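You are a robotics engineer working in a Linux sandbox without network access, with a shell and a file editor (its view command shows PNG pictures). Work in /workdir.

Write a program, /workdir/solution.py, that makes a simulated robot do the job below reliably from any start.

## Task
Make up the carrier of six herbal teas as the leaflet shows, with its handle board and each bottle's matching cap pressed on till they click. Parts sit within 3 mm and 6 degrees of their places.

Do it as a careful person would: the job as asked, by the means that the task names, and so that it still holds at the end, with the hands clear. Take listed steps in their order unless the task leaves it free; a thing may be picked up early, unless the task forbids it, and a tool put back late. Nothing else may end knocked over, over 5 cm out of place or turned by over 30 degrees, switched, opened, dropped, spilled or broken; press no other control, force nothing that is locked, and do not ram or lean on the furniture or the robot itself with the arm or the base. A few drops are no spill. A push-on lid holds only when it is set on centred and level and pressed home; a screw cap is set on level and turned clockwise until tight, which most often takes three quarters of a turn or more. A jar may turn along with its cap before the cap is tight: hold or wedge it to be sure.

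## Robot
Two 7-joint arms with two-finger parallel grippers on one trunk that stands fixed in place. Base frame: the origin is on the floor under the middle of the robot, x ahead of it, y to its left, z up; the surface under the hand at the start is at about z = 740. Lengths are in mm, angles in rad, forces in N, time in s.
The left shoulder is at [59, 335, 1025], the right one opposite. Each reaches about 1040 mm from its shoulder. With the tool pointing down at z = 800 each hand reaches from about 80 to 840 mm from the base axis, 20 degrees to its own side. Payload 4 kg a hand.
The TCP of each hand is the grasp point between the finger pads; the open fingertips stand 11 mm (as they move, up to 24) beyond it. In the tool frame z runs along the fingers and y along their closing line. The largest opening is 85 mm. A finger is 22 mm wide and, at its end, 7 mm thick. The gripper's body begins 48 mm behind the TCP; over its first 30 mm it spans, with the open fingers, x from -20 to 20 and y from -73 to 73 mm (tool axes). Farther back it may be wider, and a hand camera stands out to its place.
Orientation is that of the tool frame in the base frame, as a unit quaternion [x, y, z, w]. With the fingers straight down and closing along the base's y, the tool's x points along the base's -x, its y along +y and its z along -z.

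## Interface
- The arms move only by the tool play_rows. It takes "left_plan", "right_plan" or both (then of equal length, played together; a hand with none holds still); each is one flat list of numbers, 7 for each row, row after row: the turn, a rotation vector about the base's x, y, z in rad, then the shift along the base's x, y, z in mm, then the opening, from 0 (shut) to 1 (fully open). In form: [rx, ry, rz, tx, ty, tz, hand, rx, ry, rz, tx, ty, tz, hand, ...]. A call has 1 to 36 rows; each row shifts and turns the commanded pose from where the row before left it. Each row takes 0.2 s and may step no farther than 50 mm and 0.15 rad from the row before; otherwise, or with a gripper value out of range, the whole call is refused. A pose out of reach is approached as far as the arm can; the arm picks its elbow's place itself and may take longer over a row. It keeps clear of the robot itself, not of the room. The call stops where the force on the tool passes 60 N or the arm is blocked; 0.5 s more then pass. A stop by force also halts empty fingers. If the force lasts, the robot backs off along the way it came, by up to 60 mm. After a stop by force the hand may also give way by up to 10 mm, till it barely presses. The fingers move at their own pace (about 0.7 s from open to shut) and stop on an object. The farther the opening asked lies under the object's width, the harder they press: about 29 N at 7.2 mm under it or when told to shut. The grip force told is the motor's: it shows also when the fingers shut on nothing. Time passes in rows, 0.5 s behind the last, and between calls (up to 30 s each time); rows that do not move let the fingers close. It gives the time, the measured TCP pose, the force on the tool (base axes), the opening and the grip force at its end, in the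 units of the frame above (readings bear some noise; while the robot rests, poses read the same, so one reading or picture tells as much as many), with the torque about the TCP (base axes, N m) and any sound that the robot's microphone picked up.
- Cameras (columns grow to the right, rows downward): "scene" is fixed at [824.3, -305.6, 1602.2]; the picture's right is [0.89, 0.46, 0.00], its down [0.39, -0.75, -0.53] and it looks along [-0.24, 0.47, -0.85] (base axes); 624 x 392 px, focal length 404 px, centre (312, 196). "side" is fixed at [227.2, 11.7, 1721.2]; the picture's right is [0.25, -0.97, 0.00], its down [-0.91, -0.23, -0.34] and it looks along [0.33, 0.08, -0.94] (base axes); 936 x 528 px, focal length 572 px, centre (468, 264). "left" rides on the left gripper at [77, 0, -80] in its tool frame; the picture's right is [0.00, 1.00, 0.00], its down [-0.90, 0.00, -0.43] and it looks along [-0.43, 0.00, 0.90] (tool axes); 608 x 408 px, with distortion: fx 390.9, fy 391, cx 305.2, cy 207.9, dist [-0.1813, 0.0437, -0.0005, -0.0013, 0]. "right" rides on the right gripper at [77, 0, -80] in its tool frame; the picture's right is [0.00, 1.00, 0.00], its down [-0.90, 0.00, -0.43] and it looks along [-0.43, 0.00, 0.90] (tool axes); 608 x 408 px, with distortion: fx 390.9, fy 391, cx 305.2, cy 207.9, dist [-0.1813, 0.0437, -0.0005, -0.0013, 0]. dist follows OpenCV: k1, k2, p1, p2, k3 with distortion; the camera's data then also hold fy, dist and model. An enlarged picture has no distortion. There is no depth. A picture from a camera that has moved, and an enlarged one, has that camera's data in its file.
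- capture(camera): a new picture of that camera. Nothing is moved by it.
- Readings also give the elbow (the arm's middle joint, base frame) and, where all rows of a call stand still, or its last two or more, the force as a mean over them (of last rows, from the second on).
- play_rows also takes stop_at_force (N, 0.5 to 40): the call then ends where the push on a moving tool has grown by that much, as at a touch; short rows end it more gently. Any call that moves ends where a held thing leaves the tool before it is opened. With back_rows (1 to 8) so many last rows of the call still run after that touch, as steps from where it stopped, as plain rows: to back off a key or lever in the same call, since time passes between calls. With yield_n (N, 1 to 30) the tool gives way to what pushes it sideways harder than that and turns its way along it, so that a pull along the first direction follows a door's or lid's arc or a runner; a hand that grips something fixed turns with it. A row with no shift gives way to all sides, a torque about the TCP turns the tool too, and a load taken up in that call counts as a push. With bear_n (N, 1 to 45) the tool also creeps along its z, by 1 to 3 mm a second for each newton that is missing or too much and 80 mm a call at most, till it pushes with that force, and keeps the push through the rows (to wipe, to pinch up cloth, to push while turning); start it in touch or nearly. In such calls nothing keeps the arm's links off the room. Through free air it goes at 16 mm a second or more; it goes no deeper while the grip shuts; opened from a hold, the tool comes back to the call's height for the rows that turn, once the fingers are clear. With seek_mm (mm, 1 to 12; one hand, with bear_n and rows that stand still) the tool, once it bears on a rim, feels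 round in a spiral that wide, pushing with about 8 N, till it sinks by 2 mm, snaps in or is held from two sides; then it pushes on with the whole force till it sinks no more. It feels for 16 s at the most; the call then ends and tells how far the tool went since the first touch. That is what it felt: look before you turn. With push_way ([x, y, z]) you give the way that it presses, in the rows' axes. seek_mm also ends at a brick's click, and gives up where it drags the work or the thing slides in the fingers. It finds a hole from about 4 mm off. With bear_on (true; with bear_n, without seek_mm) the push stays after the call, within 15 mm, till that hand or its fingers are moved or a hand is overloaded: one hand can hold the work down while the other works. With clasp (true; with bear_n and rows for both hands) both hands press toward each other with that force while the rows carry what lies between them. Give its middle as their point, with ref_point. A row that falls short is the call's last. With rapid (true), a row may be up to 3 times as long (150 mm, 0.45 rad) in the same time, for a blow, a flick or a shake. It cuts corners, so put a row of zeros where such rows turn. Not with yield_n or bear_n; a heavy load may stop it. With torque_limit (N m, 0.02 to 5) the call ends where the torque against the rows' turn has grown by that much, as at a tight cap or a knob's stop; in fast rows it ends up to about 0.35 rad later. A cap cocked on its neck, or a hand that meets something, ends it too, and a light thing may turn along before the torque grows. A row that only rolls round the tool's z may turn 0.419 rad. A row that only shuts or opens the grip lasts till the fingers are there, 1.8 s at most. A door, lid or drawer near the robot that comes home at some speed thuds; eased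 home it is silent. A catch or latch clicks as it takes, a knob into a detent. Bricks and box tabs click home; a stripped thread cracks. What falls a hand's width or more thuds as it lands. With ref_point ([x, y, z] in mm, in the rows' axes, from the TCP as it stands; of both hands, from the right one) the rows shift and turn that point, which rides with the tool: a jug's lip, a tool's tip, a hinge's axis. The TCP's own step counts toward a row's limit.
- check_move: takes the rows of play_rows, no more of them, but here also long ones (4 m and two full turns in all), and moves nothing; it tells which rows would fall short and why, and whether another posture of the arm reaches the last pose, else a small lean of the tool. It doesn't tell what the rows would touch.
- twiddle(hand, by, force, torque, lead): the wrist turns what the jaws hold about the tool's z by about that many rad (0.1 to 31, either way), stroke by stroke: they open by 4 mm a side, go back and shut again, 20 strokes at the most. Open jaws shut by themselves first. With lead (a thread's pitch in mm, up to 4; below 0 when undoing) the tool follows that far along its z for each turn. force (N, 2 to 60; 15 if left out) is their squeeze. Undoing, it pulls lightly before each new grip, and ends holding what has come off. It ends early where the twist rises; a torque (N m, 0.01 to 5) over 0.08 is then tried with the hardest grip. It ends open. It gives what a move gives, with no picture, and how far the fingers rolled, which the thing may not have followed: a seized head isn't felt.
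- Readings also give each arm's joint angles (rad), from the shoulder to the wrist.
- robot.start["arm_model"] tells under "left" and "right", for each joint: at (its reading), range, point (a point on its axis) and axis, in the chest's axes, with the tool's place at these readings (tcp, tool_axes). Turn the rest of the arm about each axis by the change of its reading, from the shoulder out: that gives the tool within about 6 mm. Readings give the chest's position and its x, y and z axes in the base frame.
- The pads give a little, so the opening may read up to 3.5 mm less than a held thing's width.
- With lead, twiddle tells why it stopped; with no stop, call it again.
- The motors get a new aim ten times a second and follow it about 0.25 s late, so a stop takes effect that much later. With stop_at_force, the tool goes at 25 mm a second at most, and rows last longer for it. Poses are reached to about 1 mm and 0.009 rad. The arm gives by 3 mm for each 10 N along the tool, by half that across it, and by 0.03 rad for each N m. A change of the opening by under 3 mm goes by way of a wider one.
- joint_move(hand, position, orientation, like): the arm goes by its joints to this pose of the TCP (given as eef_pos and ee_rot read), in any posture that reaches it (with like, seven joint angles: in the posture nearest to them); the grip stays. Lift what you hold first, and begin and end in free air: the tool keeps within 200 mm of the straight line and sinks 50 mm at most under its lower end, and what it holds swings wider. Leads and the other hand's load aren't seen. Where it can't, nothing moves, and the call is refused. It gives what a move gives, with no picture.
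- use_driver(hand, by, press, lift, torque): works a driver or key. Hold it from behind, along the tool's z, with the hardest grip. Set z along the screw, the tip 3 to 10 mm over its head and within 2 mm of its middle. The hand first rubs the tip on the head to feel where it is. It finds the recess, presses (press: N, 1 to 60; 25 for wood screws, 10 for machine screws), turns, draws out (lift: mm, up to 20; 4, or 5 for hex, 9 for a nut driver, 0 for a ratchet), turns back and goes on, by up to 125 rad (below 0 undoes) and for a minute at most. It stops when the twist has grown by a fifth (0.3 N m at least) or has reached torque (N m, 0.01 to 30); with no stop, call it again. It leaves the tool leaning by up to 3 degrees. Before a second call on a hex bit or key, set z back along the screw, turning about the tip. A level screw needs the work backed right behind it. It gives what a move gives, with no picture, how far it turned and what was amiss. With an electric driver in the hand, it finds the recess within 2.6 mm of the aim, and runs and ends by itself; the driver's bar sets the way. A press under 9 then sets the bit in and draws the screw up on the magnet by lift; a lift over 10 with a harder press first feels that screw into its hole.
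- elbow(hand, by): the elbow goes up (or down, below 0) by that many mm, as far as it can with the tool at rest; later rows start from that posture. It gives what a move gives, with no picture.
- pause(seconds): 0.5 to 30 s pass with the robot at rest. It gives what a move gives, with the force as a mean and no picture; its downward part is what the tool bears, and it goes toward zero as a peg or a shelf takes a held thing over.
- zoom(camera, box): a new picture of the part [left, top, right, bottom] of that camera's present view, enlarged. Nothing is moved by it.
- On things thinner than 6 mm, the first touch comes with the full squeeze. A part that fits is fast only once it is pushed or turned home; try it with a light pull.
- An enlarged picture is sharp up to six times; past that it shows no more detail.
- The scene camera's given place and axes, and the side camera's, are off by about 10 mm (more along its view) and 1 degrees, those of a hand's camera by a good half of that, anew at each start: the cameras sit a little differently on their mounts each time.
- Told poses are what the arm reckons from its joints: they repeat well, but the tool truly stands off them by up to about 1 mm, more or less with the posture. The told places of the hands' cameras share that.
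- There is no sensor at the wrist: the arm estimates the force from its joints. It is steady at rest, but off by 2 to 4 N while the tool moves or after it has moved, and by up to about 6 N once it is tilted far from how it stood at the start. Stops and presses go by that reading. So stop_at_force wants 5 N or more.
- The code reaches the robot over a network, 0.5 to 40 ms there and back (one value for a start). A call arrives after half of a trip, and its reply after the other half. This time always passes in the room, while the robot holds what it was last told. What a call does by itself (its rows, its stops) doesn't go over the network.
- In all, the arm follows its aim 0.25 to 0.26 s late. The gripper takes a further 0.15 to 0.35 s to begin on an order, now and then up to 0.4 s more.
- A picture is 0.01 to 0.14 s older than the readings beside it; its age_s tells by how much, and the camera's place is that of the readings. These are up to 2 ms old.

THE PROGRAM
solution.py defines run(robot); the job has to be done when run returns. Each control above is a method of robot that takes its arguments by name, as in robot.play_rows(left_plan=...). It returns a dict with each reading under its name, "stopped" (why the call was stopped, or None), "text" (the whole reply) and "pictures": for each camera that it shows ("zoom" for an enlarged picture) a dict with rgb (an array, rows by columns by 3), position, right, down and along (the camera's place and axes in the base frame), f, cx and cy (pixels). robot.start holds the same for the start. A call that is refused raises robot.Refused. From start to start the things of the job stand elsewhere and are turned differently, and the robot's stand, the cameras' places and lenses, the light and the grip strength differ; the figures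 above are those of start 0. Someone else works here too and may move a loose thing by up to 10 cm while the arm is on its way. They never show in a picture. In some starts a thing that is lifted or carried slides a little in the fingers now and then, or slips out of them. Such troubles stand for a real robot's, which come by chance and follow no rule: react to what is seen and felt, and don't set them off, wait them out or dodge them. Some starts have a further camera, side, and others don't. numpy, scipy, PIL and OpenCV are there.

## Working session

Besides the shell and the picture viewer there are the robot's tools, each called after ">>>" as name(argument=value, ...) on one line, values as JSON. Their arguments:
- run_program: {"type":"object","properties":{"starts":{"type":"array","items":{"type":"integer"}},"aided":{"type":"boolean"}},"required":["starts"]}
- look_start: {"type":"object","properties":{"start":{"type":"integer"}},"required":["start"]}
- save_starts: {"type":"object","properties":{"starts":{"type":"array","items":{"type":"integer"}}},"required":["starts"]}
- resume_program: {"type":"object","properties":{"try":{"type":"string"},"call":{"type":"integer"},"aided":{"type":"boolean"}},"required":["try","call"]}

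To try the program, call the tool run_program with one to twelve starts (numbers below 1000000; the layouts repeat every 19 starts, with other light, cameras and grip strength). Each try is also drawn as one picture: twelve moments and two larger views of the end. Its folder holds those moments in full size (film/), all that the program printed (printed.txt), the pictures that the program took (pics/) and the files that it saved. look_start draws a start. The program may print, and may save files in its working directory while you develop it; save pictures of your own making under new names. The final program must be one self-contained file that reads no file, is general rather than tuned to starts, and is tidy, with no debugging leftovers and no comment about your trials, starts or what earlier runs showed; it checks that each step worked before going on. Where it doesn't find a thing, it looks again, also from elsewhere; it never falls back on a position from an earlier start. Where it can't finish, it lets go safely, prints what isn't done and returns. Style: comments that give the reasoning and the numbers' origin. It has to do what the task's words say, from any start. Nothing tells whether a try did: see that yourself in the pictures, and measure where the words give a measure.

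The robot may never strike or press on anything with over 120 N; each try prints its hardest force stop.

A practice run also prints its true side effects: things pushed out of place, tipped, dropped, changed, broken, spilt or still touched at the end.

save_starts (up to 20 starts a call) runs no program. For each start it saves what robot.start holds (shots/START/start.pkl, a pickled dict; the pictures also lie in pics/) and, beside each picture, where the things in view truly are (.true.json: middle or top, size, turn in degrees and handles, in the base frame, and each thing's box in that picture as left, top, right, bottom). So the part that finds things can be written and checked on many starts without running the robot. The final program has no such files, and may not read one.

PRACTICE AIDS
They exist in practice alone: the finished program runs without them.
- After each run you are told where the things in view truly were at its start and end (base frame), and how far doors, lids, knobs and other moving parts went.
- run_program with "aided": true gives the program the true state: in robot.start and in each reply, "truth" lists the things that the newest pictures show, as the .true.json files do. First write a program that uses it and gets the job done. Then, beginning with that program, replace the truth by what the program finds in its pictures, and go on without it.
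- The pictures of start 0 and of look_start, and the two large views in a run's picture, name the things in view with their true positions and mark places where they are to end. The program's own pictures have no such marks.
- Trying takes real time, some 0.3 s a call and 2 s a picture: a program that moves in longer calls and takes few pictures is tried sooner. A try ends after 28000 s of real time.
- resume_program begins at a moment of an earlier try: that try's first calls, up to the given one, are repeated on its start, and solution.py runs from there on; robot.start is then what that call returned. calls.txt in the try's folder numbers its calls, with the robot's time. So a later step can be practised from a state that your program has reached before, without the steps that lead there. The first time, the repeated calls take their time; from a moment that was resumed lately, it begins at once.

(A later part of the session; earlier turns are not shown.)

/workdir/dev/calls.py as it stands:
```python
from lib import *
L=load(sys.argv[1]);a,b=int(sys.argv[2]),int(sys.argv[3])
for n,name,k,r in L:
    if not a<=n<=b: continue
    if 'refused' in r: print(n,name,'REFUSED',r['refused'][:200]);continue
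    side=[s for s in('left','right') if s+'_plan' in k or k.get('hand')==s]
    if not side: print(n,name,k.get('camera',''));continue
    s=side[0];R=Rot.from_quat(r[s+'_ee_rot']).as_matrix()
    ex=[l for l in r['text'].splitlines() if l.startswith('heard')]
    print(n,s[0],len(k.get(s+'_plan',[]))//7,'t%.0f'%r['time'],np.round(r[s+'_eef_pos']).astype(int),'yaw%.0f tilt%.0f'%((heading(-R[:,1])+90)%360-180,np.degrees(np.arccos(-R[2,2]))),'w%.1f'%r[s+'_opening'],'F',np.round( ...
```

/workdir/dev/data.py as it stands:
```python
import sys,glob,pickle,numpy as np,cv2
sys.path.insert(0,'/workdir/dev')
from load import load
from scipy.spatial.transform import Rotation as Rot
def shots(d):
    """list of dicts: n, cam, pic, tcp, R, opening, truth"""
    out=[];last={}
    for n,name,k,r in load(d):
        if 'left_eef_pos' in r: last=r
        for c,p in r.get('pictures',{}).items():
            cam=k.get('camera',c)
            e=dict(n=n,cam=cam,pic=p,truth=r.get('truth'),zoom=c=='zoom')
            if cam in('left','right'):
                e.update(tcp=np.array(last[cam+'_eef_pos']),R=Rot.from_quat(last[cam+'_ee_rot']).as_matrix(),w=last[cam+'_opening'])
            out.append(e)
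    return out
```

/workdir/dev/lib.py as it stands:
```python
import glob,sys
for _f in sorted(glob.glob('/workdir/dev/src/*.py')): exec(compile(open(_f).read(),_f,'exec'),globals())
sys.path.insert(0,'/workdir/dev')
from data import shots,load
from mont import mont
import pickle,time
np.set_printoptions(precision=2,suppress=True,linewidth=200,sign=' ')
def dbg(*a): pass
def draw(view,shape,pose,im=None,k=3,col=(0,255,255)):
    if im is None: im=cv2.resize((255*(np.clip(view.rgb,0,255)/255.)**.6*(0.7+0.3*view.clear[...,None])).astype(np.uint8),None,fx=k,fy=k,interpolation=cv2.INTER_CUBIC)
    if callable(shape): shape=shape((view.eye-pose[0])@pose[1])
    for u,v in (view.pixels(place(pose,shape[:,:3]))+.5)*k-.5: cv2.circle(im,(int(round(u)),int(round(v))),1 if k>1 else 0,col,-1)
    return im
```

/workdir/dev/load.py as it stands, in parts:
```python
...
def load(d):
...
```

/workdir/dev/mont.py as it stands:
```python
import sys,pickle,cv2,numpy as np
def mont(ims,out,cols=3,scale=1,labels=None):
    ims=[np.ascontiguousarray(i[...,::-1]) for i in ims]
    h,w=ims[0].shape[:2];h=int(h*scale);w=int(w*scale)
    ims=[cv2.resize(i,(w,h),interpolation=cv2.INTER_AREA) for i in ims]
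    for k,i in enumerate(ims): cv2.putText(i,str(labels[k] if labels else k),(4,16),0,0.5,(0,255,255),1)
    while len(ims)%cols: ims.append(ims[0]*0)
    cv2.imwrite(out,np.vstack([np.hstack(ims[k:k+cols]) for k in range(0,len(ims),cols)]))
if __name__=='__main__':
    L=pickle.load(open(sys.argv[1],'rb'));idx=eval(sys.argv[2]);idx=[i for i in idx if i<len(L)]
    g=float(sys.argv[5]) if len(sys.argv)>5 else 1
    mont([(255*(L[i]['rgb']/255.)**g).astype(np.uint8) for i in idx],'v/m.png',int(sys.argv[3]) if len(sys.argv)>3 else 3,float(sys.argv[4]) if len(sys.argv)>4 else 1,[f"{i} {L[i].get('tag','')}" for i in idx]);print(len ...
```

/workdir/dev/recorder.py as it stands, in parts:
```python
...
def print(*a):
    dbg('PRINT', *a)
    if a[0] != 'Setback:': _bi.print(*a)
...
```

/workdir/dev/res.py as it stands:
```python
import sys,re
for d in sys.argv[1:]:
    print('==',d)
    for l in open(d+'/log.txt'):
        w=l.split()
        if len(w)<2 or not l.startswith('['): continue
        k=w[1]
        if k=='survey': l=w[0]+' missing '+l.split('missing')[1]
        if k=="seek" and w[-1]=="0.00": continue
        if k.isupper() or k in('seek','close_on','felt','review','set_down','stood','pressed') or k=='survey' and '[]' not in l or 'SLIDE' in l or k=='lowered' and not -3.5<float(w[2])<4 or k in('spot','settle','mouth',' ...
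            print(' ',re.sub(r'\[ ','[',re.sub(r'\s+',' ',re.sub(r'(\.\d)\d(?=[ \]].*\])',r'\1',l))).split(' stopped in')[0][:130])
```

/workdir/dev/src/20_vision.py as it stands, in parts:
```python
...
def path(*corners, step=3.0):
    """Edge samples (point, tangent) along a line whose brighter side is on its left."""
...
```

>>> run_program(starts=[50,51,52,53,54,55,56,57], aided=true)

```text
start 50: the program ran to its end; ended at 495 s after 300 calls; force stops 0; side effects: none; picture: runs/016_start50/film.png
truly, at the start (base frame, mm): wooden bottle carrier middle [617.0, 123.0, 771.0], turned -96.0 degrees; short divider middle [749.0, -35.0, 777.0], turned 0.0 degrees; short divider middle [749.0, -75.0, 777.0], turned 0.0 degrees; yellow tea bottle middle [437.0, 228.0, 802.0], turned -52.0 degrees; yellow tea bottle middle [723.0, 395.0, 802.0], turned 28.0 degrees; red tea bottle middle [744.0, 243.0, 802.0], turned 57.0 degrees; red tea bottle middle [622.0, 394.0, 802.0], turned 21.0 degrees; green tea bottle middle [659.0, 310.0, 802.0], turned 14.0 degrees; green tea bottle middle [499.0, 388.0, 802.0], turned -46.0 degrees; handle board middle [749.0, -115.0, 829.0], turned 0.0 degrees; yellow bottle cap middle [498.0, 66.0, 747.0], turned 107.0 degrees; yellow bottle cap middle [444.0, -63.0, 747.0], turned 86.0 degrees; red bottle cap middle [583.0, -35.0, 747.0], turned 56.0 degrees; red bottle cap middle [508.0, -77.0, 747.0], turned 105.0 degrees; green bottle cap middle [612.0, -215.0, 747.0], turned 73.0 degrees; green bottle cap middle [619.0, -135.0, 747.0], turned 75.0 degrees
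truly, at the end (base frame, mm): wooden bottle carrier middle [617.0, 123.0, 771.0], turned -96.0 degrees; short divider middle [620.0, 152.0, 781.0], turned -6.0 degrees; short divider middle [614.0, 92.0, 781.0], turned 174.0 degrees; yellow tea bottle middle [437.0, 228.0, 802.0], turned -52.0 degrees; yellow tea bottle middle [723.0, 395.0, 802.0], turned 28.0 degrees; red tea bottle middle [744.0, 243.0, 802.0], turned 57.0 degrees; red tea bottle middle [622.0, 394.0, 802.0], turned 21.0 degrees; green tea bottle middle [659.0, 310.0, 802.0], turned 14.0 degrees; green tea bottle middle [499.0, 388.0, 802.0], turned -46.0 degrees; handle board middle [617.0, 123.0, 833.0], turned 84.0 degrees; yellow bottle cap middle [498.0, 66.0, 747.0], turned 107.0 degrees; yellow bottle cap middle [444.0, -63.0, 747.0], turned 86.0 degrees; red bottle cap middle [583.0, -35.0, 747.0], turned 56.0 degrees; red bottle cap middle [508.0, -77.0, 747.0], turned 105.0 degrees; green bottle cap middle [612.0, -215.0, 747.0], turned 73.0 degrees; green bottle cap middle [619.0, -135.0, 747.0], turned 75.0 degrees
boards in

start 51: the program ran to its end; ended at 393 s after 242 calls; force stops 0; side effects: none; picture: runs/016_start51/film.png
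truly, at the start (base frame, mm): wooden bottle carrier middle [681.0, 135.0, 771.0], turned -97.0 degrees; short divider middle [749.0, -35.0, 777.0], turned 0.0 degrees; short divider middle [749.0, -75.0, 777.0], turned 0.0 degrees; yellow tea bottle middle [458.0, 267.0, 802.0], turned -19.0 degrees; yellow tea bottle middle [713.0, 388.0, 802.0], turned 50.0 degrees; red tea bottle middle [716.0, 293.0, 802.0], turned 40.0 degrees; red tea bottle middle [607.0, 401.0, 802.0], turned -1.0 degrees; green tea bottle middle [545.0, 180.0, 802.0], turned -28.0 degrees; green tea bottle middle [538.0, 293.0, 802.0], turned -7.0 degrees; handle board middle [749.0, -115.0, 829.0], turned 0.0 degrees; yellow bottle cap middle [544.0, 83.0, 747.0], turned 98.0 degrees; yellow bottle cap middle [406.0, -144.0, 747.0], turned 78.0 degrees; red bottle cap middle [426.0, -28.0, 747.0], turned 112.0 degrees; red bottle cap middle [523.0, -59.0, 747.0], turned 57.0 degrees; green bottle cap middle [509.0, -121.0, 747.0], turned 85.0 degrees; green bottle cap middle [637.0, -35.0, 747.0], turned 102.0 degrees
truly, at the end (base frame, mm): wooden bottle carrier middle [681.0, 135.0, 771.0], turned -97.0 degrees; short divider middle [684.0, 166.0, 781.0], turned -7.0 degrees; short divider middle [677.0, 106.0, 781.0], turned -7.0 degrees; yellow tea bottle middle [458.0, 267.0, 802.0], turned -19.0 degrees; yellow tea bottle middle [713.0, 388.0, 802.0], turned 50.0 degrees; red tea bottle middle [716.0, 293.0, 802.0], turned 40.0 degrees; red tea bottle middle [607.0, 401.0, 802.0], turned -1.0 degrees; green tea bottle middle [545.0, 180.0, 802.0], turned -28.0 degrees; green tea bottle middle [538.0, 293.0, 802.0], turned -7.0 degrees; handle board middle [681.0, 135.0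, 833.0], turned 83.0 degrees; yellow bottle cap middle [544.0, 83.0, 747.0], turned 98.0 degrees; yellow bottle cap middle [406.0, -144.0, 747.0], turned 78.0 degrees; red bottle cap middle [426.0, -28.0, 747.0], turned 112.0 degrees; red bottle cap middle [523.0, -59.0, 747.0], turned 57.0 degrees; green bottle cap middle [509.0, -121.0, 747.0], turned 85.0 degrees; green bottle cap middle [637.0, -35.0, 747.0], turned 102.0 degrees
boards in

start 52: the program ran to its end; ended at 1128 s after 643 calls; force stops 0; side effects: none; picture: runs/016_start52/film.png
truly, at the start (base frame, mm): wooden bottle carrier middle [685.0, 113.0, 771.0], turned -87.0 degrees; short divider middle [749.0, -35.0, 777.0], turned 0.0 degrees; short divider middle [749.0, -75.0, 777.0], turned 0.0 degrees; yellow tea bottle middle [412.0, 182.0, 802.0], turned -24.0 degrees; yellow tea bottle middle [718.0, 412.0, 802.0], turned 33.0 degrees; red tea bottle middle [710.0, 326.0, 802.0], turned 34.0 degrees; red tea bottle middle [618.0, 388.0, 802.0], turned 6.0 degrees; green tea bottle middle [543.0, 168.0, 802.0], turned 34.0 degrees; green tea bottle middle [517.0, 298.0, 802.0], turned -6.0 degrees; handle board middle [749.0, -115.0, 829.0], turned 0.0 degrees; yellow bottle cap middle [571.0, 76.0, 747.0], turned 57.0 degrees; yellow bottle cap middle [416.0, -120.0, 747.0], turned 63.0 degrees; red bottle cap middle [414.0, -39.0, 747.0], turned 68.0 degrees; red bottle cap middle [501.0, -80.0, 747.0], turned 65.0 degrees; green bottle cap middle [637.0, -187.0, 747.0], turned 108.0 degrees; green bottle cap middle [636.0, -68.0, 747.0], turned 70.0 degrees
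truly, at the end (base frame, mm): wooden bottle carrier middle [685.0, 113.0, 771.0], turned -87.0 degrees; short divider middle [751.0, -68.0, 791.0], turned 0.0 degrees; short divider middle [750.0, -75.0, 777.0], turned 0.0 degrees; yellow tea bottle middle [412.0, 182.0, 802.0], turned -24.0 degrees; yellow tea bottle middle [718.0, 412.0, 802.0], turned 33.0 degrees; red tea bottle middle [710.0, 326.0, 802.0], turned 34.0 degrees; red tea bottle middle [618.0, 388.0, 802.0], turned 6.0 degrees; green tea bottle middle [543.0, 168.0, 802.0], turned 34.0 degrees; green tea bottle middle [517.0, 298.0, 802.0], turned -6.0 degrees; handle board middle [780.0, -199.0, 825.0], turned 0.0 degrees; yellow bottle cap middle [571.0, 76.0, 747.0], turned 57.0 degrees; yellow bottle cap middle [416.0, -120.0, 747.0], turned 63.0 degrees; red bottle cap middle [414.0, -39.0, 747.0], turned 68.0 degrees; red bottle cap middle [501.0, -80.0, 747.0], turned 65.0 degrees; green bottle cap middle [637.0, -187.0, 747.0], turned 108.0 degrees; green bottle cap middle [636.0, -68.0, 747.0], turned 70.0 degrees
Not done: 2 divider, 1 handle, 2 yellow bottle, 2 red bottle, 2 green bottle, 2 yellow cap, 2 red cap, 2 green cap

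start 53: the program ran to its end; ended at 871 s after 519 calls; force stops 0; side effects: none; picture: runs/016_start53/film.png
truly, at the start (base frame, mm): wooden bottle carrier middle [673.0, 135.0, 771.0], turned -95.0 degrees; short divider middle [749.0, -35.0, 777.0], turned 0.0 degrees; short divider middle [749.0, -75.0, 777.0], turned 0.0 degrees; yellow tea bottle middle [540.0, 230.0, 802.0], turned -65.0 degrees; yellow tea bottle middle [759.0, 389.0, 802.0], turned 42.0 degrees; red tea bottle middle [726.0, 303.0, 802.0], turned 6.0 degrees; red tea bottle middle [628.0, 373.0, 802.0], turned 21.0 degrees; green tea bottle middle [649.0, 280.0, 802.0], turned 8.0 degrees; green tea bottle middle [486.0, 387.0, 802.0], turned -5.0 degrees; handle board middle [749.0, -115.0, 829.0], turned 0.0 degrees; yellow bottle cap middle [540.0, 35.0, 747.0], turned 86.0 degrees; yellow bottle cap middle [439.0, -125.0, 747.0], turned 102.0 degrees; red bottle cap middle [402.0, 3.0, 747.0], turned 65.0 degrees; red bottle cap middle [557.0, -30.0, 747.0], turned 107.0 degrees; green bottle cap middle [527.0, -158.0, 747.0], turned 81.0 degrees; green bottle cap middle [592.0, -106.0, 747.0], turned 83.0 degrees
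truly, at the end (base frame, mm): wooden bottle carrier middle [674.0, 134.0, 771.0], turned -95.0 degrees; short divider middle [677.0, 165.0, 781.0], turned -5.0 degrees; short divider middle [672.0, 105.0, 781.0], turned -5.0 degrees; yellow tea bottle middle [540.0, 230.0, 802.0], turned -65.0 degrees; yellow tea bottle middle [759.0, 389.0, 802.0], turned 42.0 degrees; red tea bottle middle [726.0, 303.0, 802.0], turned 6.0 degrees; red tea bottle middle [628.0, 373.0, 802.0], turned 21.0 degrees; green tea bottle middle [649.0, 280.0, 802.0], turned 8.0 degrees; green tea bottle middle [486.0, 387.0, 802.0], turned -5.0 degrees; handle board middle [674.0, 134.0, 833.0], turned 85.0 degrees; yellow bottle cap middle [540.0, 35.0, 747.0], turned 86.0 degrees; yellow bottle cap middle [439.0, -125.0, 747.0], turned 102.0 degrees; red bottle cap middle [402.0, 3.0, 747.0], turned 65.0 degrees; red bottle cap middle [557.0, -30.0, 747.0], turned 107.0 degrees; green bottle cap middle [527.0, -158.0, 747.0], turned 81.0 degrees; green bottle cap middle [592.0, -106.0, 747.0], turned 83.0 degrees
boards in

start 54: the program ran to its end; ended at 1024 s after 585 calls; force stops 0; side effects: none; picture: runs/016_start54/film.png
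truly, at the start (base frame, mm): wooden bottle carrier middle [616.0, 119.0, 771.0], turned -84.0 degrees; short divider middle [749.0, -35.0, 777.0], turned 0.0 degrees; short divider middle [749.0, -75.0, 777.0], turned 0.0 degrees; yellow tea bottle middle [538.0, 296.0, 802.0], turned -17.0 degrees; yellow tea bottle middle [737.0, 383.0, 802.0], turned 26.0 degrees; red tea bottle middle [788.0, 241.0, 802.0], turned 10.0 degrees; red tea bottle middle [630.0, 386.0, 802.0], turned 6.0 degrees; green tea bottle middle [673.0, 293.0, 802.0], turned -3.0 degrees; green tea bottle middle [510.0, 385.0, 802.0], turned 11.0 degrees; handle board middle [749.0, -115.0, 829.0], turned 0.0 degrees; yellow bottle cap middle [482.0, 47.0, 747.0], turned 112.0 degrees; yellow bottle cap middle [475.0, -178.0, 747.0], turned 74.0 degrees; red bottle cap middle [385.0, -15.0, 747.0], turned 74.0 degrees; red bottle cap middle [520.0, -92.0, 747.0], turned 99.0 degrees; green bottle cap middle [707.0, -163.0, 747.0], turned 101.0 degrees; green bottle cap middle [482.0, -25.0, 747.0], turned 79.0 degrees
truly, at the end (base frame, mm): wooden bottle carrier middle [616.0, 119.0, 771.0], turned -84.0 degrees; short divider middle [805.0, 127.0, 742.0], turned 36.0 degrees; short divider middle [613.0, 149.0, 781.0], turned 6.0 degrees; yellow tea bottle middle [538.0, 296.0, 802.0], turned -17.0 degrees; yellow tea bottle middle [737.0, 383.0, 802.0], turned 26.0 degrees; red tea bottle middle [788.0, 241.0, 802.0], turned 10.0 degrees; red tea bottle middle [630.0, 386.0, 802.0], turned 6.0 degrees; green tea bottle middle [673.0, 293.0, 802.0], turned -3.0 degrees; green tea bottle middle [510.0, 385.0, 802.0], turned 11.0 degrees; handle board middle [420.0, 116.0, 825.0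], turned -90.0 degrees; yellow bottle cap middle [482.0, 47.0, 747.0], turned 112.0 degrees; yellow bottle cap middle [475.0, -178.0, 747.0], turned 74.0 degrees; red bottle cap middle [385.0, -15.0, 747.0], turned 74.0 degrees; red bottle cap middle [520.0, -92.0, 747.0], turned 99.0 degrees; green bottle cap middle [707.0, -163.0, 747.0], turned 101.0 degrees; green bottle cap middle [482.0, -25.0, 747.0], turned 79.0 degrees
Not done: 1 divider, 1 handle, 2 yellow bottle, 2 red bottle, 2 green bottle, 2 yellow cap, 2 red cap, 2 green cap

start 55: the program ran to its end; ended at 839 s after 515 calls; force stops 0; side effects: none; picture: runs/016_start55/film.png
truly, at the start (base frame, mm): wooden bottle carrier middle [614.0, 106.0, 771.0], turned -87.0 degrees; short divider middle [749.0, -35.0, 777.0], turned 0.0 degrees; short divider middle [749.0, -75.0, 777.0], turned 0.0 degrees; yellow tea bottle middle [468.0, 211.0, 802.0], turned -65.0 degrees; yellow tea bottle middle [746.0, 387.0, 802.0], turned 32.0 degrees; red tea bottle middle [735.0, 292.0, 802.0], turned 47.0 degrees; red tea bottle middle [656.0, 405.0, 802.0], turned 9.0 degrees; green tea bottle middle [624.0, 315.0, 802.0], turned -9.0 degrees; green tea bottle middle [400.0, 323.0, 802.0], turned -27.0 degrees; handle board middle [749.0, -115.0, 829.0], turned 0.0 degrees; yellow bottle cap middle [482.0, 78.0, 747.0], turned 81.0 degrees; yellow bottle cap middle [508.0, -203.0, 747.0], turned 67.0 degrees; red bottle cap middle [396.0, -48.0, 747.0], turned 103.0 degrees; red bottle cap middle [466.0, 10.0, 747.0], turned 68.0 degrees; green bottle cap middle [478.0, -114.0, 747.0], turned 122.0 degrees; green bottle cap middle [594.0, -72.0, 747.0], turned 94.0 degrees
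truly, at the end (base frame, mm): wooden bottle carrier middle [614.0, 105.0, 771.0], turned -87.0 degrees; short divider middle [615.0, 75.0, 781.0], turned -177.0 degrees; short divider middle [612.0, 135.0, 781.0], turned 3.0 degrees; yellow tea bottle middle [468.0, 211.0, 802.0], turned -65.0 degrees; yellow tea bottle middle [746.0, 387.0, 802.0], turned 32.0 degrees; red tea bottle middle [735.0, 292.0, 802.0], turned 47.0 degrees; red tea bottle middle [656.0, 405.0, 802.0], turned 9.0 degrees; green tea bottle middle [624.0, 315.0, 802.0], turned -9.0 degrees; green tea bottle middle [400.0, 323.0, 802.0], turned -27.0 degrees; handle board middle [614.0, 105.0, 833.0], turned 93.0 degrees; yellow bottle cap middle [481.0, 79.0, 747.0], turned 81.0 degrees; yellow bottle cap middle [508.0, -203.0, 747.0], turned 67.0 degrees; red bottle cap middle [396.0, -48.0, 747.0], turned 103.0 degrees; red bottle cap middle [452.0, 46.0, 747.0], turned 65.0 degrees; green bottle cap middle [478.0, -114.0, 747.0], turned 122.0 degrees; green bottle cap middle [594.0, -72.0, 747.0], turned 94.0 degrees
boards in

start 56: the program ran to its end; ended at 410 s after 254 calls; force stops 0; side effects: none; picture: runs/016_start56/film.png
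truly, at the start (base frame, mm): wooden bottle carrier middle [654.0, 122.0, 771.0], turned -100.0 degrees; short divider middle [749.0, -35.0, 777.0], turned 0.0 degrees; short divider middle [749.0, -75.0, 777.0], turned 0.0 degrees; yellow tea bottle middle [507.0, 275.0, 802.0], turned -3.0 degrees; yellow tea bottle middle [712.0, 384.0, 802.0], turned 65.0 degrees; red tea bottle middle [719.0, 295.0, 802.0], turned 18.0 degrees; red tea bottle middle [616.0, 382.0, 802.0], turned 24.0 degrees; green tea bottle middle [618.0, 296.0, 802.0], turned 11.0 degrees; green tea bottle middle [467.0, 389.0, 802.0], turned 13.0 degrees; handle board middle [749.0, -115.0, 829.0], turned 0.0 degrees; yellow bottle cap middle [481.0, 82.0, 747.0], turned 62.0 degrees; yellow bottle cap middle [413.0, -49.0, 747.0], turned 89.0 degrees; red bottle cap middle [505.0, -135.0, 747.0], turned 90.0 degrees; red bottle cap middle [577.0, -21.0, 747.0], turned 84.0 degrees; green bottle cap middle [658.0, -191.0, 747.0], turned 104.0 degrees; green bottle cap middle [513.0, -56.0, 747.0], turned 124.0 degrees
truly, at the end (base frame, mm): wooden bottle carrier middle [655.0, 121.0, 771.0], turned -100.0 degrees; short divider middle [660.0, 151.0, 781.0], turned -10.0 degrees; short divider middle [650.0, 92.0, 781.0], turned -10.0 degrees; yellow tea bottle middle [507.0, 275.0, 802.0], turned -3.0 degrees; yellow tea bottle middle [712.0, 384.0, 802.0], turned 65.0 degrees; red tea bottle middle [719.0, 295.0, 802.0], turned 18.0 degrees; red tea bottle middle [616.0, 382.0, 802.0], turned 24.0 degrees; green tea bottle middle [618.0, 296.0, 802.0], turned 11.0 degrees; green tea bottle middle [467.0, 389.0, 802.0], turned 13.0 degrees; handle board middle [655.0, 121.0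, 833.0], turned 80.0 degrees; yellow bottle cap middle [481.0, 82.0, 747.0], turned 62.0 degrees; yellow bottle cap middle [413.0, -49.0, 747.0], turned 89.0 degrees; red bottle cap middle [505.0, -135.0, 747.0], turned 90.0 degrees; red bottle cap middle [577.0, -21.0, 747.0], turned 84.0 degrees; green bottle cap middle [658.0, -191.0, 747.0], turned 104.0 degrees; green bottle cap middle [513.0, -56.0, 747.0], turned 124.0 degrees
boards in

start 57: the program ran to its end; ended at 775 s after 470 calls; force stops 0; side effects: none; picture: runs/016_start57/film.png
truly, at the start (base frame, mm): wooden bottle carrier middle [632.0, 126.0, 771.0], turned -95.0 degrees; short divider middle [749.0, -35.0, 777.0], turned 0.0 degrees; short divider middle [749.0, -75.0, 777.0], turned 0.0 degrees; yellow tea bottle middle [445.0, 190.0, 802.0], turned -4.0 degrees; yellow tea bottle middle [738.0, 405.0, 802.0], turned 34.0 degrees; red tea bottle middle [720.0, 289.0, 802.0], turned 9.0 degrees; red tea bottle middle [521.0, 288.0, 802.0], turned 50.0 degrees; green tea bottle middle [630.0, 303.0, 802.0], turned -11.0 degrees; green tea bottle middle [506.0, 373.0, 802.0], turned 14.0 degrees; handle board middle [749.0, -115.0, 829.0], turned 0.0 degrees; yellow bottle cap middle [575.0, -34.0, 747.0], turned 62.0 degrees; yellow bottle cap middle [444.0, -34.0, 747.0], turned 71.0 degrees; red bottle cap middle [503.0, -118.0, 747.0], turned 108.0 degrees; red bottle cap middle [514.0, -30.0, 747.0], turned 90.0 degrees; green bottle cap middle [626.0, -197.0, 747.0], turned 119.0 degrees; green bottle cap middle [599.0, -121.0, 747.0], turned 93.0 degrees
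truly, at the end (base frame, mm): wooden bottle carrier middle [632.0, 126.0, 771.0], turned -95.0 degrees; short divider middle [750.0, -54.0, 783.0], turned 0.0 degrees; short divider middle [750.0, -76.0, 777.0], turned 0.0 degrees; yellow tea bottle middle [445.0, 190.0, 802.0], turned -4.0 degrees; yellow tea bottle middle [738.0, 405.0, 802.0], turned 34.0 degrees; red tea bottle middle [720.0, 289.0, 802.0], turned 9.0 degrees; red tea bottle middle [521.0, 288.0, 802.0], turned 50.0 degrees; green tea bottle middle [630.0, 303.0, 802.0], turned -11.0 degrees; green tea bottle middle [506.0, 373.0, 802.0], turned 14.0 degrees; handle board middle [764.0, -200.0, 825.0], turned 0.0 degrees; yellow bottle cap middle [575.0, -34.0, 747.0], turned 62.0 degrees; yellow bottle cap middle [444.0, -34.0, 747.0], turned 71.0 degrees; red bottle cap middle [503.0, -118.0, 747.0], turned 108.0 degrees; red bottle cap middle [514.0, -30.0, 747.0], turned 90.0 degrees; green bottle cap middle [626.0, -197.0, 747.0], turned 119.0 degrees; green bottle cap middle [599.0, -121.0, 747.0], turned 93.0 degrees
Not done: 2 divider, 1 handle, 2 yellow bottle, 2 red bottle, 2 green bottle, 2 yellow cap, 2 red cap, 2 green cap
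```

```bash
cd /workdir; sed -i 's/^        if k=="seek" and w\[-1\]=="0.00": continue/        if k=="seek" and w[-1]=="0.00" or k in("survey","close_on","felt","review","TODO") and "-v" not in sys.argv or "slipped" in l and "DROP" in prev: continue\n        prev=l/; s/^for d in sys.argv\[1:\]:/prev=""\nfor d in [a for a in sys.argv[1:] if a[0]!="-"]:/' dev/res.py; for s in 52 54 57; do python dev/res.py runs/016_start$s | grep -v " seek " | cut -c1-110 | head -24; done
```

```text
== runs/016_start52
  [29] DROP divider 5 12 [728.4 3.8 901.9 ] 
  [82] FOUND divider 0.5 [748.2 -76.4 787.66] tilt 0 
  [82] RESCUE right [-16.8 0. 117. ] 5 tilt 12 
  [90] set_down handle [780. -200. 740.] 0.0 
  [93] stood 1.0 
  [153] FOUND divider 0.8 [748.4 -64.7 789.6 ] tilt 21 
  [153] RESCUE right [-25. 0. 57.] 5 tilt 23 
  [160] PRINT Setback: the fingers missed the divider 
  [216] FOUND divider 0.6 [819.2 125.5 787.18] tilt 148 
  [216] DRAW left divider [819.2 125.5 816.7] [-45. 30. 0.] 8 
  [273] FOUND divider 0.8 [748.4 -65.6 789.77] tilt 19 
  [273] RESCUE right [-13. 0. 57.] 5 tilt 22 
  [280] PRINT Setback: the fingers missed the divider 
  [322] FOUND divider 0.5 [748.9 -75.8 788.55] tilt 1 
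  [361] PRINT Setback: the fingers missed the divider 
  [403] FOUND divider 0.7 [749.3 -69.6 790.09] tilt 1 
  [403] DRAW right divider [749.3 -69.6 823.2] [-135. -60. 0.] 30 
  [472] FOUND divider 0.7 [750.3 -69.4 789.74] tilt 1 
  [472] RESCUE right [37. 0. 57.] 5 tilt 35 
  [479] PRINT Setback: the fingers missed the divider 
  [555] FOUND divider 0.7 [820.3 130.1 776.65] tilt 151 
  [555] PRINT Setback: the divider cannot be gripped as it lies 
  [631] FOUND divider 0.7 [820.5 129.8 776.63] tilt 151 
== runs/016_start54
  [43] DROP divider 5 12 [717.1 -1.7 901.04] 
  [79] settle handle [0.7 0.2 -0.03] 0.58 
  [105] PRINT Setback: no divider stands ready 
  [108] set_down handle [615. -200. 740.] -15.000000000000002 
  [111] DROP handle 1 8 [607.8 -198.3 962.92] 
  [166] FOUND handle 0.7 [669.2 -139.9 757.55] tilt 83 
  [166] RESCUE right [22. 0. 160.5] 19 tilt 8 handover 
  [189] set_down handle [420. 115. 740.] 89.99999999999999 
  [192] stood -0.9 
  [250] FOUND divider 0.8 [746.0 17.3 742.24] tilt 94 
  [250] DRAW left divider [746.0 17.3 746.2] [15. 90. 0.] 30 
  [255] PRINT Setback: the arm fell short 
  [319] FOUND divider 0.8 [761.3 107.7 741.54] tilt 94 
  [319] DRAW left divider [761.3 107.7 745.4] [0. -60. 0.] 30 
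  [324] PRINT Setback: the arm fell short 
  [380] FOUND divider 0.5 [766.5 50.0 742.85] tilt 98 
  [380] DRAW left divider [766.5 50.0 748.2] [-15. 90. 0.] 30 
  [385] PRINT Setback: the arm fell short 
  [450] FOUND divider 0.6 [750.8 139.1 743.18] tilt 95 
  [450] DRAW left divider [750.8 139.1 747.6] [15. -60. 0.] 30 
  [455] PRINT Setback: the arm fell short 
  [497] FOUND divider 0.8 [764.8 80.4 741.83] tilt 90 
  [497] RESCUE left [-11. 0. 33.] 66 tilt 12 handover 
== runs/016_start57
  [29] DROP divider 4 11 [719.8 0.9 900.53] 
  [82] FOUND divider 0.6 [749.9 -62.5 782.18] tilt 21 
  [82] RESCUE right [-16.8 0. 117. ] 5 tilt 12 
  [90] set_down handle [765. -200. 740.] 0.0 
  [93] stood 1.8 
  [151] FOUND divider 0.8 [750.1 -65.1 789.83] tilt 21 
  [151] RESCUE right [25. 0. 57.] 5 tilt 24 
  [159] PRINT Setback: the fingers missed the divider 
  [202] FOUND divider 0.7 [748.4 -60.9 790.68] tilt 20 
  [202] RESCUE right [25. 0. 57.] 5 tilt 23 
  [209] PRINT Setback: the fingers missed the divider 
  [251] FOUND divider 0.6 [749.8 -60.7 784.54] tilt 26 
  [251] DRAW left divider [749.8 -60.7 815.6] [-135. 45. 0.] 30 
  [292] PRINT Setback: the fingers touched something on the way to the divider 
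  [330] PRINT Setback: the fingers touched something on the way to the divider 
  [372] FOUND divider 0.8 [749.5 -54.3 784.87] tilt 38 
  [372] RESCUE right [49. 0. 57.] 5 tilt 43 
  [380] PRINT Setback: the fingers missed the divider 
  [411] PRINT Setback: there is no room to grip the divider 
  [454] FOUND divider 0.6 [748.4 -54.3 787.29] tilt 34 
  [454] RESCUE right [25. 0. 57.] 5 tilt 40 
  [460] PRINT Setback: the arm fell short 
  [464] PRINT Setback: the arm fell short 
```

```bash
cd /workdir && python dev/res.py -v runs/016_start54 | grep -v " seek " | cut -c1-110 | tail -16; python dev/calls.py runs/016_start54 251 256 | cut -c1-200;  for s in 50 51 53 55 56; do python dev/res.py runs/016_start$s | grep -v " seek \|stood\|set_down" | cut -c1-100 | head -24; done
```

```text
  [455] PRINT Setback: the arm fell short 
  [473] missing [('divider', None)] 
  [486] missing [('divider', None)] 
  [497] FOUND divider 0.8 [764.8 80.4 741.83] tilt 90 
  [497] RESCUE left [-11. 0. 33.] 66 tilt 12 handover 
  [500] close_on divider [0.6 0.0 -0.27] 0.98 
  [502] felt False -2.4 
  [506] PRINT Setback: the divider has slipped out 
  [524] missing [('divider', None)] 
  [537] missing [('divider', None)] 
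  [559] FOUND divider 0.7 [774.1 102.9 741.88] tilt 90 
  [559] RESCUE left [0. 0. 33.] 66 tilt 11 handover 
  [562] close_on divider [1.0 0.2 -0.27] 0.95 
  [564] felt True 2.4 
  [566] PRINT Setback: the fingers missed the divider 
  [585] PRINT Not done: 1 divider, 1 handle, 2 yellow bottle, 2 red bottle, 2 green bottle, 2 yellow cap, 2 re
251 r 1 t429 [ 480 -380 1030] yaw0 tilt15 w85.2 F [ 1  1  1] elb [ 107 -349 1442] q  
252 l 11 t432 [ 741   21  794] yaw-30 tilt15 w30.4 F [ 1 -2  2] elb [  407   181  1210] q  
253 l 30 t437 [ 742   21  769] yaw-30 tilt15 w30.4 F [ 1 -2  3] elb [  413   179  1198] q  stopped in row 24 (left hand): the force on the tool changed by as muc
254 l 18 t441 [ 759  107  769] yaw-30 tilt15 w30.8 F [ 0 -5  9] elb [  424   236  1213] q  
255 l 4 t442 [ 757  110  787] yaw-30 tilt15 w30.4 F [-1 -2  0] elb [  420   238  1223] q  
256 l 2 t444 [ 757  110  787] yaw-30 tilt15 w45.2 F [-1 -2  0] elb [  420   238  1223] q  
== runs/016_start50
  [29] DROP divider 3 10 [736.4 -21.9 899.02] 
  [86] DROP divider 5 12 [701.4 -21.5 898.52] 
  [135] FOUND divider 0.8 [741.3 -27.9 761.33] tilt 92 
  [135] RESCUE right [11. 0. 33.] 66 tilt 11 handover 
  [144] DROP divider 17 24 [432.8 -35.2 1011.27] 
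  [197] FOUND divider 0.9 [367.9 -107.6 742.49] tilt 90 
  [197] RESCUE left [0. 0. 33.] 66 tilt 0 handover 
  [300] PRINT boards in 
== runs/016_start51
  [30] DROP divider 4 11 [731.3 2.2 899.75] 
  [89] DROP divider 3 10 [738.6 -62.1 900.43] 
  [95] DROP handle 2 9 [606.7 -198.3 945.43] 
  [148] FOUND divider 0.8 [747.2 -47.9 761.85] tilt 86 
  [148] RESCUE left [-33. 0. 33.] 66 tilt 24 handover 
  [242] PRINT boards in 
== runs/016_start53
  [31] DROP divider 3 10 [738.8 -22.5 900.69] 
  [88] DROP divider 4 11 [725.9 -36.3 900.06] 
  [169] FOUND handle 0.6 [644.7 -244.6 777.12] tilt 73 
  [169] RESCUE right [0. 0. 160.5] 19 tilt 18 handover 
  [176] PRINT Setback: the fingers missed the handle 
  [218] FOUND handle 0.5 [646.0 -237.1 776.41] tilt 67 
  [218] RESCUE right [22. 0. 160.5] 19 tilt 23 handover 
  [227] DROP handle 7 14 [637.9 -292.8 1017.54] 
  [291] FOUND handle 0.5 [644.5 -250.6 779.05] tilt 72 
  [291] RESCUE right [22. 0. 160.5] 19 tilt 19 handover 
  [298] PRINT Setback: the fingers missed the handle 
  [340] FOUND handle 0.6 [649.1 -247.1 776.99] tilt 71 
  [340] RESCUE right [-11. 0. 160.5] 19 tilt 26 handover 
  [425] FOUND divider 0.8 [724.1 -106.9 757.24] tilt 90 
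  [425] RESCUE right [0. 0. 33.] 66 tilt 14 handover 
  [519] PRINT boards in 
== runs/016_start55
  [29] DROP divider 5 12 [700.2 18.5 901.51] 
  [92] PRINT Setback: no divider stands ready 
  [141] FOUND divider 0.8 [742.8 15.2 744.12] tilt 96 
  [141] RESCUE left [22. 0. 33.] 66 tilt 12 handover 
  [148] PRINT Setback: the fingers missed the divider 
  [190] FOUND divider 0.9 [740.6 21.4 744.53] tilt 96 
  [190] DRAW left divider [740.6 21.4 749.4] [15. 45. 0.] 30 
  [195] PRINT Setback: the arm fell short 
  [236] FOUND divider 0.9 [758.9 65. 741.77] tilt 90 
  [236] RESCUE left [11. 0. 33.] 66 tilt 12 handover 
  [244] PRINT Setback: the divider has slipped out 
  [286] FOUND divider 0.9 [758.3 64.3 742.44] tilt 90 
  [286] RESCUE left [22. 0. 33.] 66 tilt 12 handover 
  [310] DROP divider 1 8 [474.1 -52.8 1045.33] 
  [351] FOUND divider 0.8 [487.8 7.6 751.33] tilt 83 
  [351] RESCUE right [-33. 0. 33.] 66 tilt 7 handover 
  [412] DROP divider 5 12 [443.3 -92.2 900.66] 
  [453] FOUND divider 0.9 [424.2 -106.7 772.54] tilt 0 
  [515] PRINT boards in 
== runs/016_start56
  [29] DROP divider 4 11 [723.6 4.3 901.58] 
  [86] DROP divider 3 10 [735.1 -63.0 899.9 ] 
  [90] DROP handle 4 11 [615.0 -195.1 1001.72] 
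  [143] FOUND handle 0.6 [606.3 -277.3 785.36] tilt 68 
  [143] RESCUE right [11. 0. 160.5] 19 tilt 23 handover 
  [167] PRINT Setback: the arm fell short 
  [171] PRINT Setback: the arm fell short 
  [249] lowered 4.5 True
  [254] PRINT boards in 
```

```bash
cd /workdir/dev && cat > mp.py <<'E'
"""mp.py RUN:n RUN:n ... : montage of pictures at or after these calls"""
from lib import *
ims=[];lab=[];cache={}
for a in sys.argv[1:]:
    d,ns=a.split(':');d=glob.glob('/workdir/runs/%s_start%s'%tuple(d.split('_')))[0]
    S=shots(d)
    for n in ns.split(','):
        s=next(s for s in S if s['n']>=int(n));ims.append((255*(s['pic']['rgb']/255.)**.7).astype(np.uint8));lab.append(d.split('start')[1]+':%d'%s['n'])
mont(ims,'/workdir/v/m.png',3,0.85,lab)
E
python mp.py 016_52:145,156,208 016_57:143,154 016_54:242
```

```text
(no output)
```

View /workdir/v/m.png

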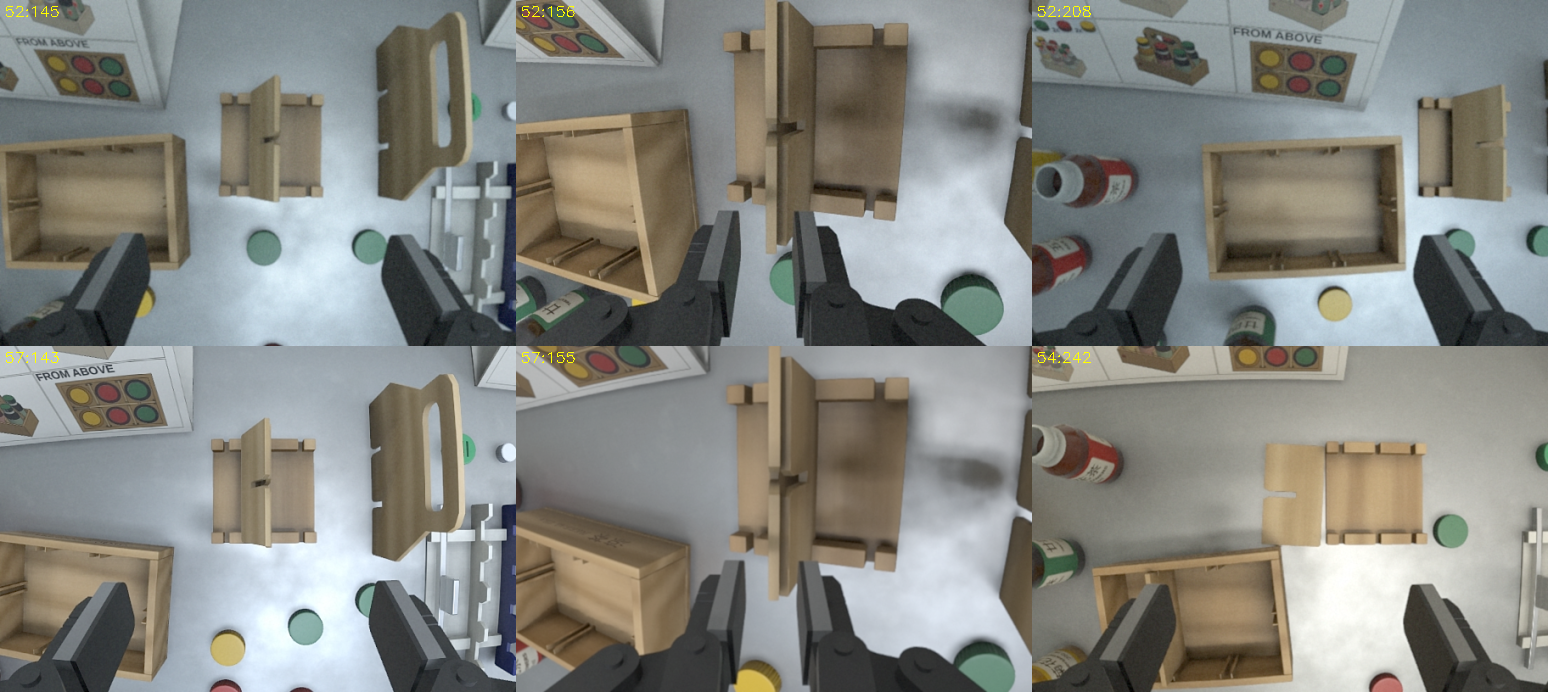

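```bash
cd /workdir && c(){ python dev/calls.py runs/$1 $2 $3 | sed 's/elb.*q//; s/stopped in row//; s/(.* hand)//' | cut -c1-125; echo; }; c 016_start54 501 506; c 016_start54 563 566;  c 016_start55 145 148; c 016_start55 240 244; c 016_start55 290 295; c 016_start52 157 160; c 016_start57 157 159; c 016_start53 174 176; c 016_start56 165 171
```

```text
501 l 2 t891 [ 744   80  792] yaw2 tilt11 w76.0 F [ 0 -1  2]   
502 l 23 t896 [ 753   80  755] yaw2 tilt11 w76.4 F [ 0 -2  4]   
503 l 1 t897 [ 752   80  757] yaw2 tilt11 w76.0 F [ 0 -2  1]   
504 l 2 t899 [ 752   80  758] yaw2 tilt12 w66.0 F [-1 -1  5]   
505 l 9 t902 [ 752   80  781] yaw2 tilt12 w66.0 F [ 0 -2  0]   
506 l 36 t905 [ 747   78  959] yaw5 tilt11 w0.0 F [ 0 -1  2]    11 : the held thing left the tool; the comma heard: thud, thu

563 l 2 t993 [ 767   98  791] yaw39 tilt12 w76.4 F [ 0  0  1]   
564 l 23 t998 [ 773  102  760] yaw39 tilt12 w76.8 F [ 1 -1  2]    22 : the force on the tool changed by as muc
565 l 1 t998 [ 774  102  763] yaw39 tilt12 w76.4 F [ 0 -1  0]   
566 l 2 t1000 [ 775  102  769] yaw39 tilt12 w0.0 F [-1  0  7]   

145 l 2 t221 [ 712   22  794] yaw-0 tilt12 w76.0 F [ 0  0 -1]   
146 l 23 t226 [ 719   18  760] yaw-0 tilt12 w77.1 F [-4  1  5]   
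147 l 1 t227 [ 719   18  760] yaw-1 tilt12 w76.8 F [-2  0  3]   
148 l 2 t229 [ 721   33  768] yaw1 tilt11 w32.3 F [-9 16 15]   

240 l 2 t383 [ 738   67  794] yaw-1 tilt12 w75.6 F [-1 -1  0]   
241 l 23 t388 [ 746   67  756] yaw-1 tilt12 w76.0 F [-2  0  2]   
242 l 1 t389 [ 744   67  757] yaw-1 tilt12 w75.6 F [-1  0 -2]   
243 l 2 t391 [ 745   67  760] yaw-1 tilt11 w66.1 F [-1 -1  1]   
244 l 9 t394 [ 745   67  782] yaw-1 tilt12 w0.0 F [-1  0 -2]    9 : the held thing left the tool; the comman

290 l 2 t462 [ 770   66  793] yaw-2 tilt12 w76.4 F [ 0  0 -1]   
291 l 23 t467 [ 779   65  757] yaw-2 tilt12 w76.8 F [-2 -1  2]   
292 l 1 t467 [ 777   65  757] yaw-2 tilt12 w76.4 F [-1  0 -2]   
293 l 2 t469 [ 778   66  760] yaw-1 tilt12 w66.1 F [ 0  0  2]   
294 l 9 t472 [ 778   65  784] yaw-1 tilt12 w66.1 F [ 0  0 -3]   
295 l 36 t480 [ 481    5  982] yaw125 tilt41 w66.1 F [ 0 -1  0]   

157 r 2 t260 [713 -91 861] yaw-0 tilt24 w18.6 F [ 1  1  0]   
158 r 20 t265 [720 -80 826] yaw-0 tilt24 w18.6 F [ 1  1  0]   
159 r 1 t266 [720 -80 826] yaw-0 tilt24 w18.6 F [ 1  1  0]   
160 r 2 t271 [721 -83 826] yaw0 tilt23 w11.8 F [ 1 -2  1]   

157 r 20 t250 [724 -79 828] yaw-0 tilt24 w18.8 F [ 1  0  2]   
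158 r 1 t250 [724 -79 829] yaw-0 tilt24 w18.8 F [ 1  1  1]   
159 r 2 t256 [724 -80 829] yaw-0 tilt24 w11.2 F [ 4 -2  0]   

174 r 23 t270 [ 673 -304  818] yaw23 tilt18 w29.2 F [ 1 -2  1]   
175 r 1 t270 [ 673 -304  819] yaw23 tilt18 w29.2 F [ 0 -2  1]   
176 r 2 t272 [ 673 -304  819] yaw23 tilt18 w0.0 F [ 0 -2  1]   

165 r 11 t252 [ 474 -110 1086] yaw-103 tilt45 w33.2 F [-1  1 -1]   
166 r 18 t257 [ 479 -382 1030] yaw-0 tilt15 w33.2 F [-1 -1  0]   
167 l 33 t265 [  458     3  1110] yaw-50 tilt14 w4.8 F [ 1  1 -2]   
168 r 2 t266 [ 479 -381 1030] yaw-0 tilt15 w48.1 F [-1 -1 -2]   
169 r 4 t267 [ 472 -380 1059] yaw-0 tilt15 w48.1 F [-1 -1 -1]   
170 r 2 t268 [ 478 -380 1030] yaw-0 tilt15 w48.1 F [ 0 -2 -1]   
171 l 9 t272 [  456     3  1109] yaw-52 tilt15 w4.8 F [ 3  0 -3]   
```

```bash
cd /workdir && python - <<'E'
import sys;sys.path.insert(0,'dev')
from lib import *
L=load('runs/016_start56')
for n,name,k,r in L:
    if n in(164,167,171,175,176):
        p=np.array(k.get('left_plan',[0]*7)).reshape(-1,7)
        print(n,name,p[:,:6].sum(0),r.get('left_eef_pos'),r.get('left_joint angles'),r.get('left_elbow'),[l[:200] for l in r['text'].splitlines() if 'short' in l or 'reach' in l])
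E
grep -n "set_down\|review\|close_on" runs/016_start56/log.txt | cut -c1-140
```

```text
164 play_rows [ 0  0  0  0  0  0] [481.3, 18.5, 1005.7] [0.309, 0.253, -0.049, 2.044, -1.196, 0.522, 0.091] [161.9, 303.0, 1432.1] []
167 play_rows [  1.18   0.1   -1.92 -31.47 -19.76 101.14] [458.5, 3.1, 1109.9] [0.714, 0.738, 0.007, 0.595, 0.047, 2.049, 0.188] [278.1, 149.0, 1335.9] ['left hand out of reach, approached as far as the arm can: row 27 (row 27: joint 6 at its end (1 is at the shoulder); short by 2.0 mm and 0.087 rad)']
171 play_rows [  0.34   0.12  -0.45  -7.99  -4.66 -43.57] [456.5, 3.4, 1109.4] [0.764, 0.738, 0.145, 0.599, -0.024, 2.054, 0.25] [268.9, 137.0, 1335.2] ['left hand out of reach, approached as far as the arm can: row 3 (row 3: joint 6 at its end (1 is at the shoulder); short by 4.0 mm and 0.052 rad)']
175 play_rows [ -0.26   0.49   2.69 -36.26 107.99 -43.31] [419.8, 112.5, 1065.2] [0.37, 0.063, 0.279, 1.953, -0.759, 1.019, -1.552] [87.8, 325.0, 1444.9] []
176 play_rows [   0.     -0.     -0.      0.15   -0.37 -163.7 ] [419.9, 111.9, 902.1] [0.267, 0.368, 0.195, 2.241, -1.251, 0.723, -0.866] [209.0, 295.0, 1417.1] []
47:[89] set_down handle [ 600. -170.  740.] 59.99999999999999
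64:[146] close_on handle [2.16 1.   0.27] 0.65
66:[156] review handle 0.83 [0. 0. 0.] [-0.  0.  0.]
67:[158] close_on handle [ 1.1   2.76 -0.46] 0.47
69:[166] set_down handle [435.  55. 740.] 105.00000000000001
71:[170] set_down handle [435.  55. 740.] 105.00000000000001
73:[174] set_down handle [435.  55. 740.] -75.0
```

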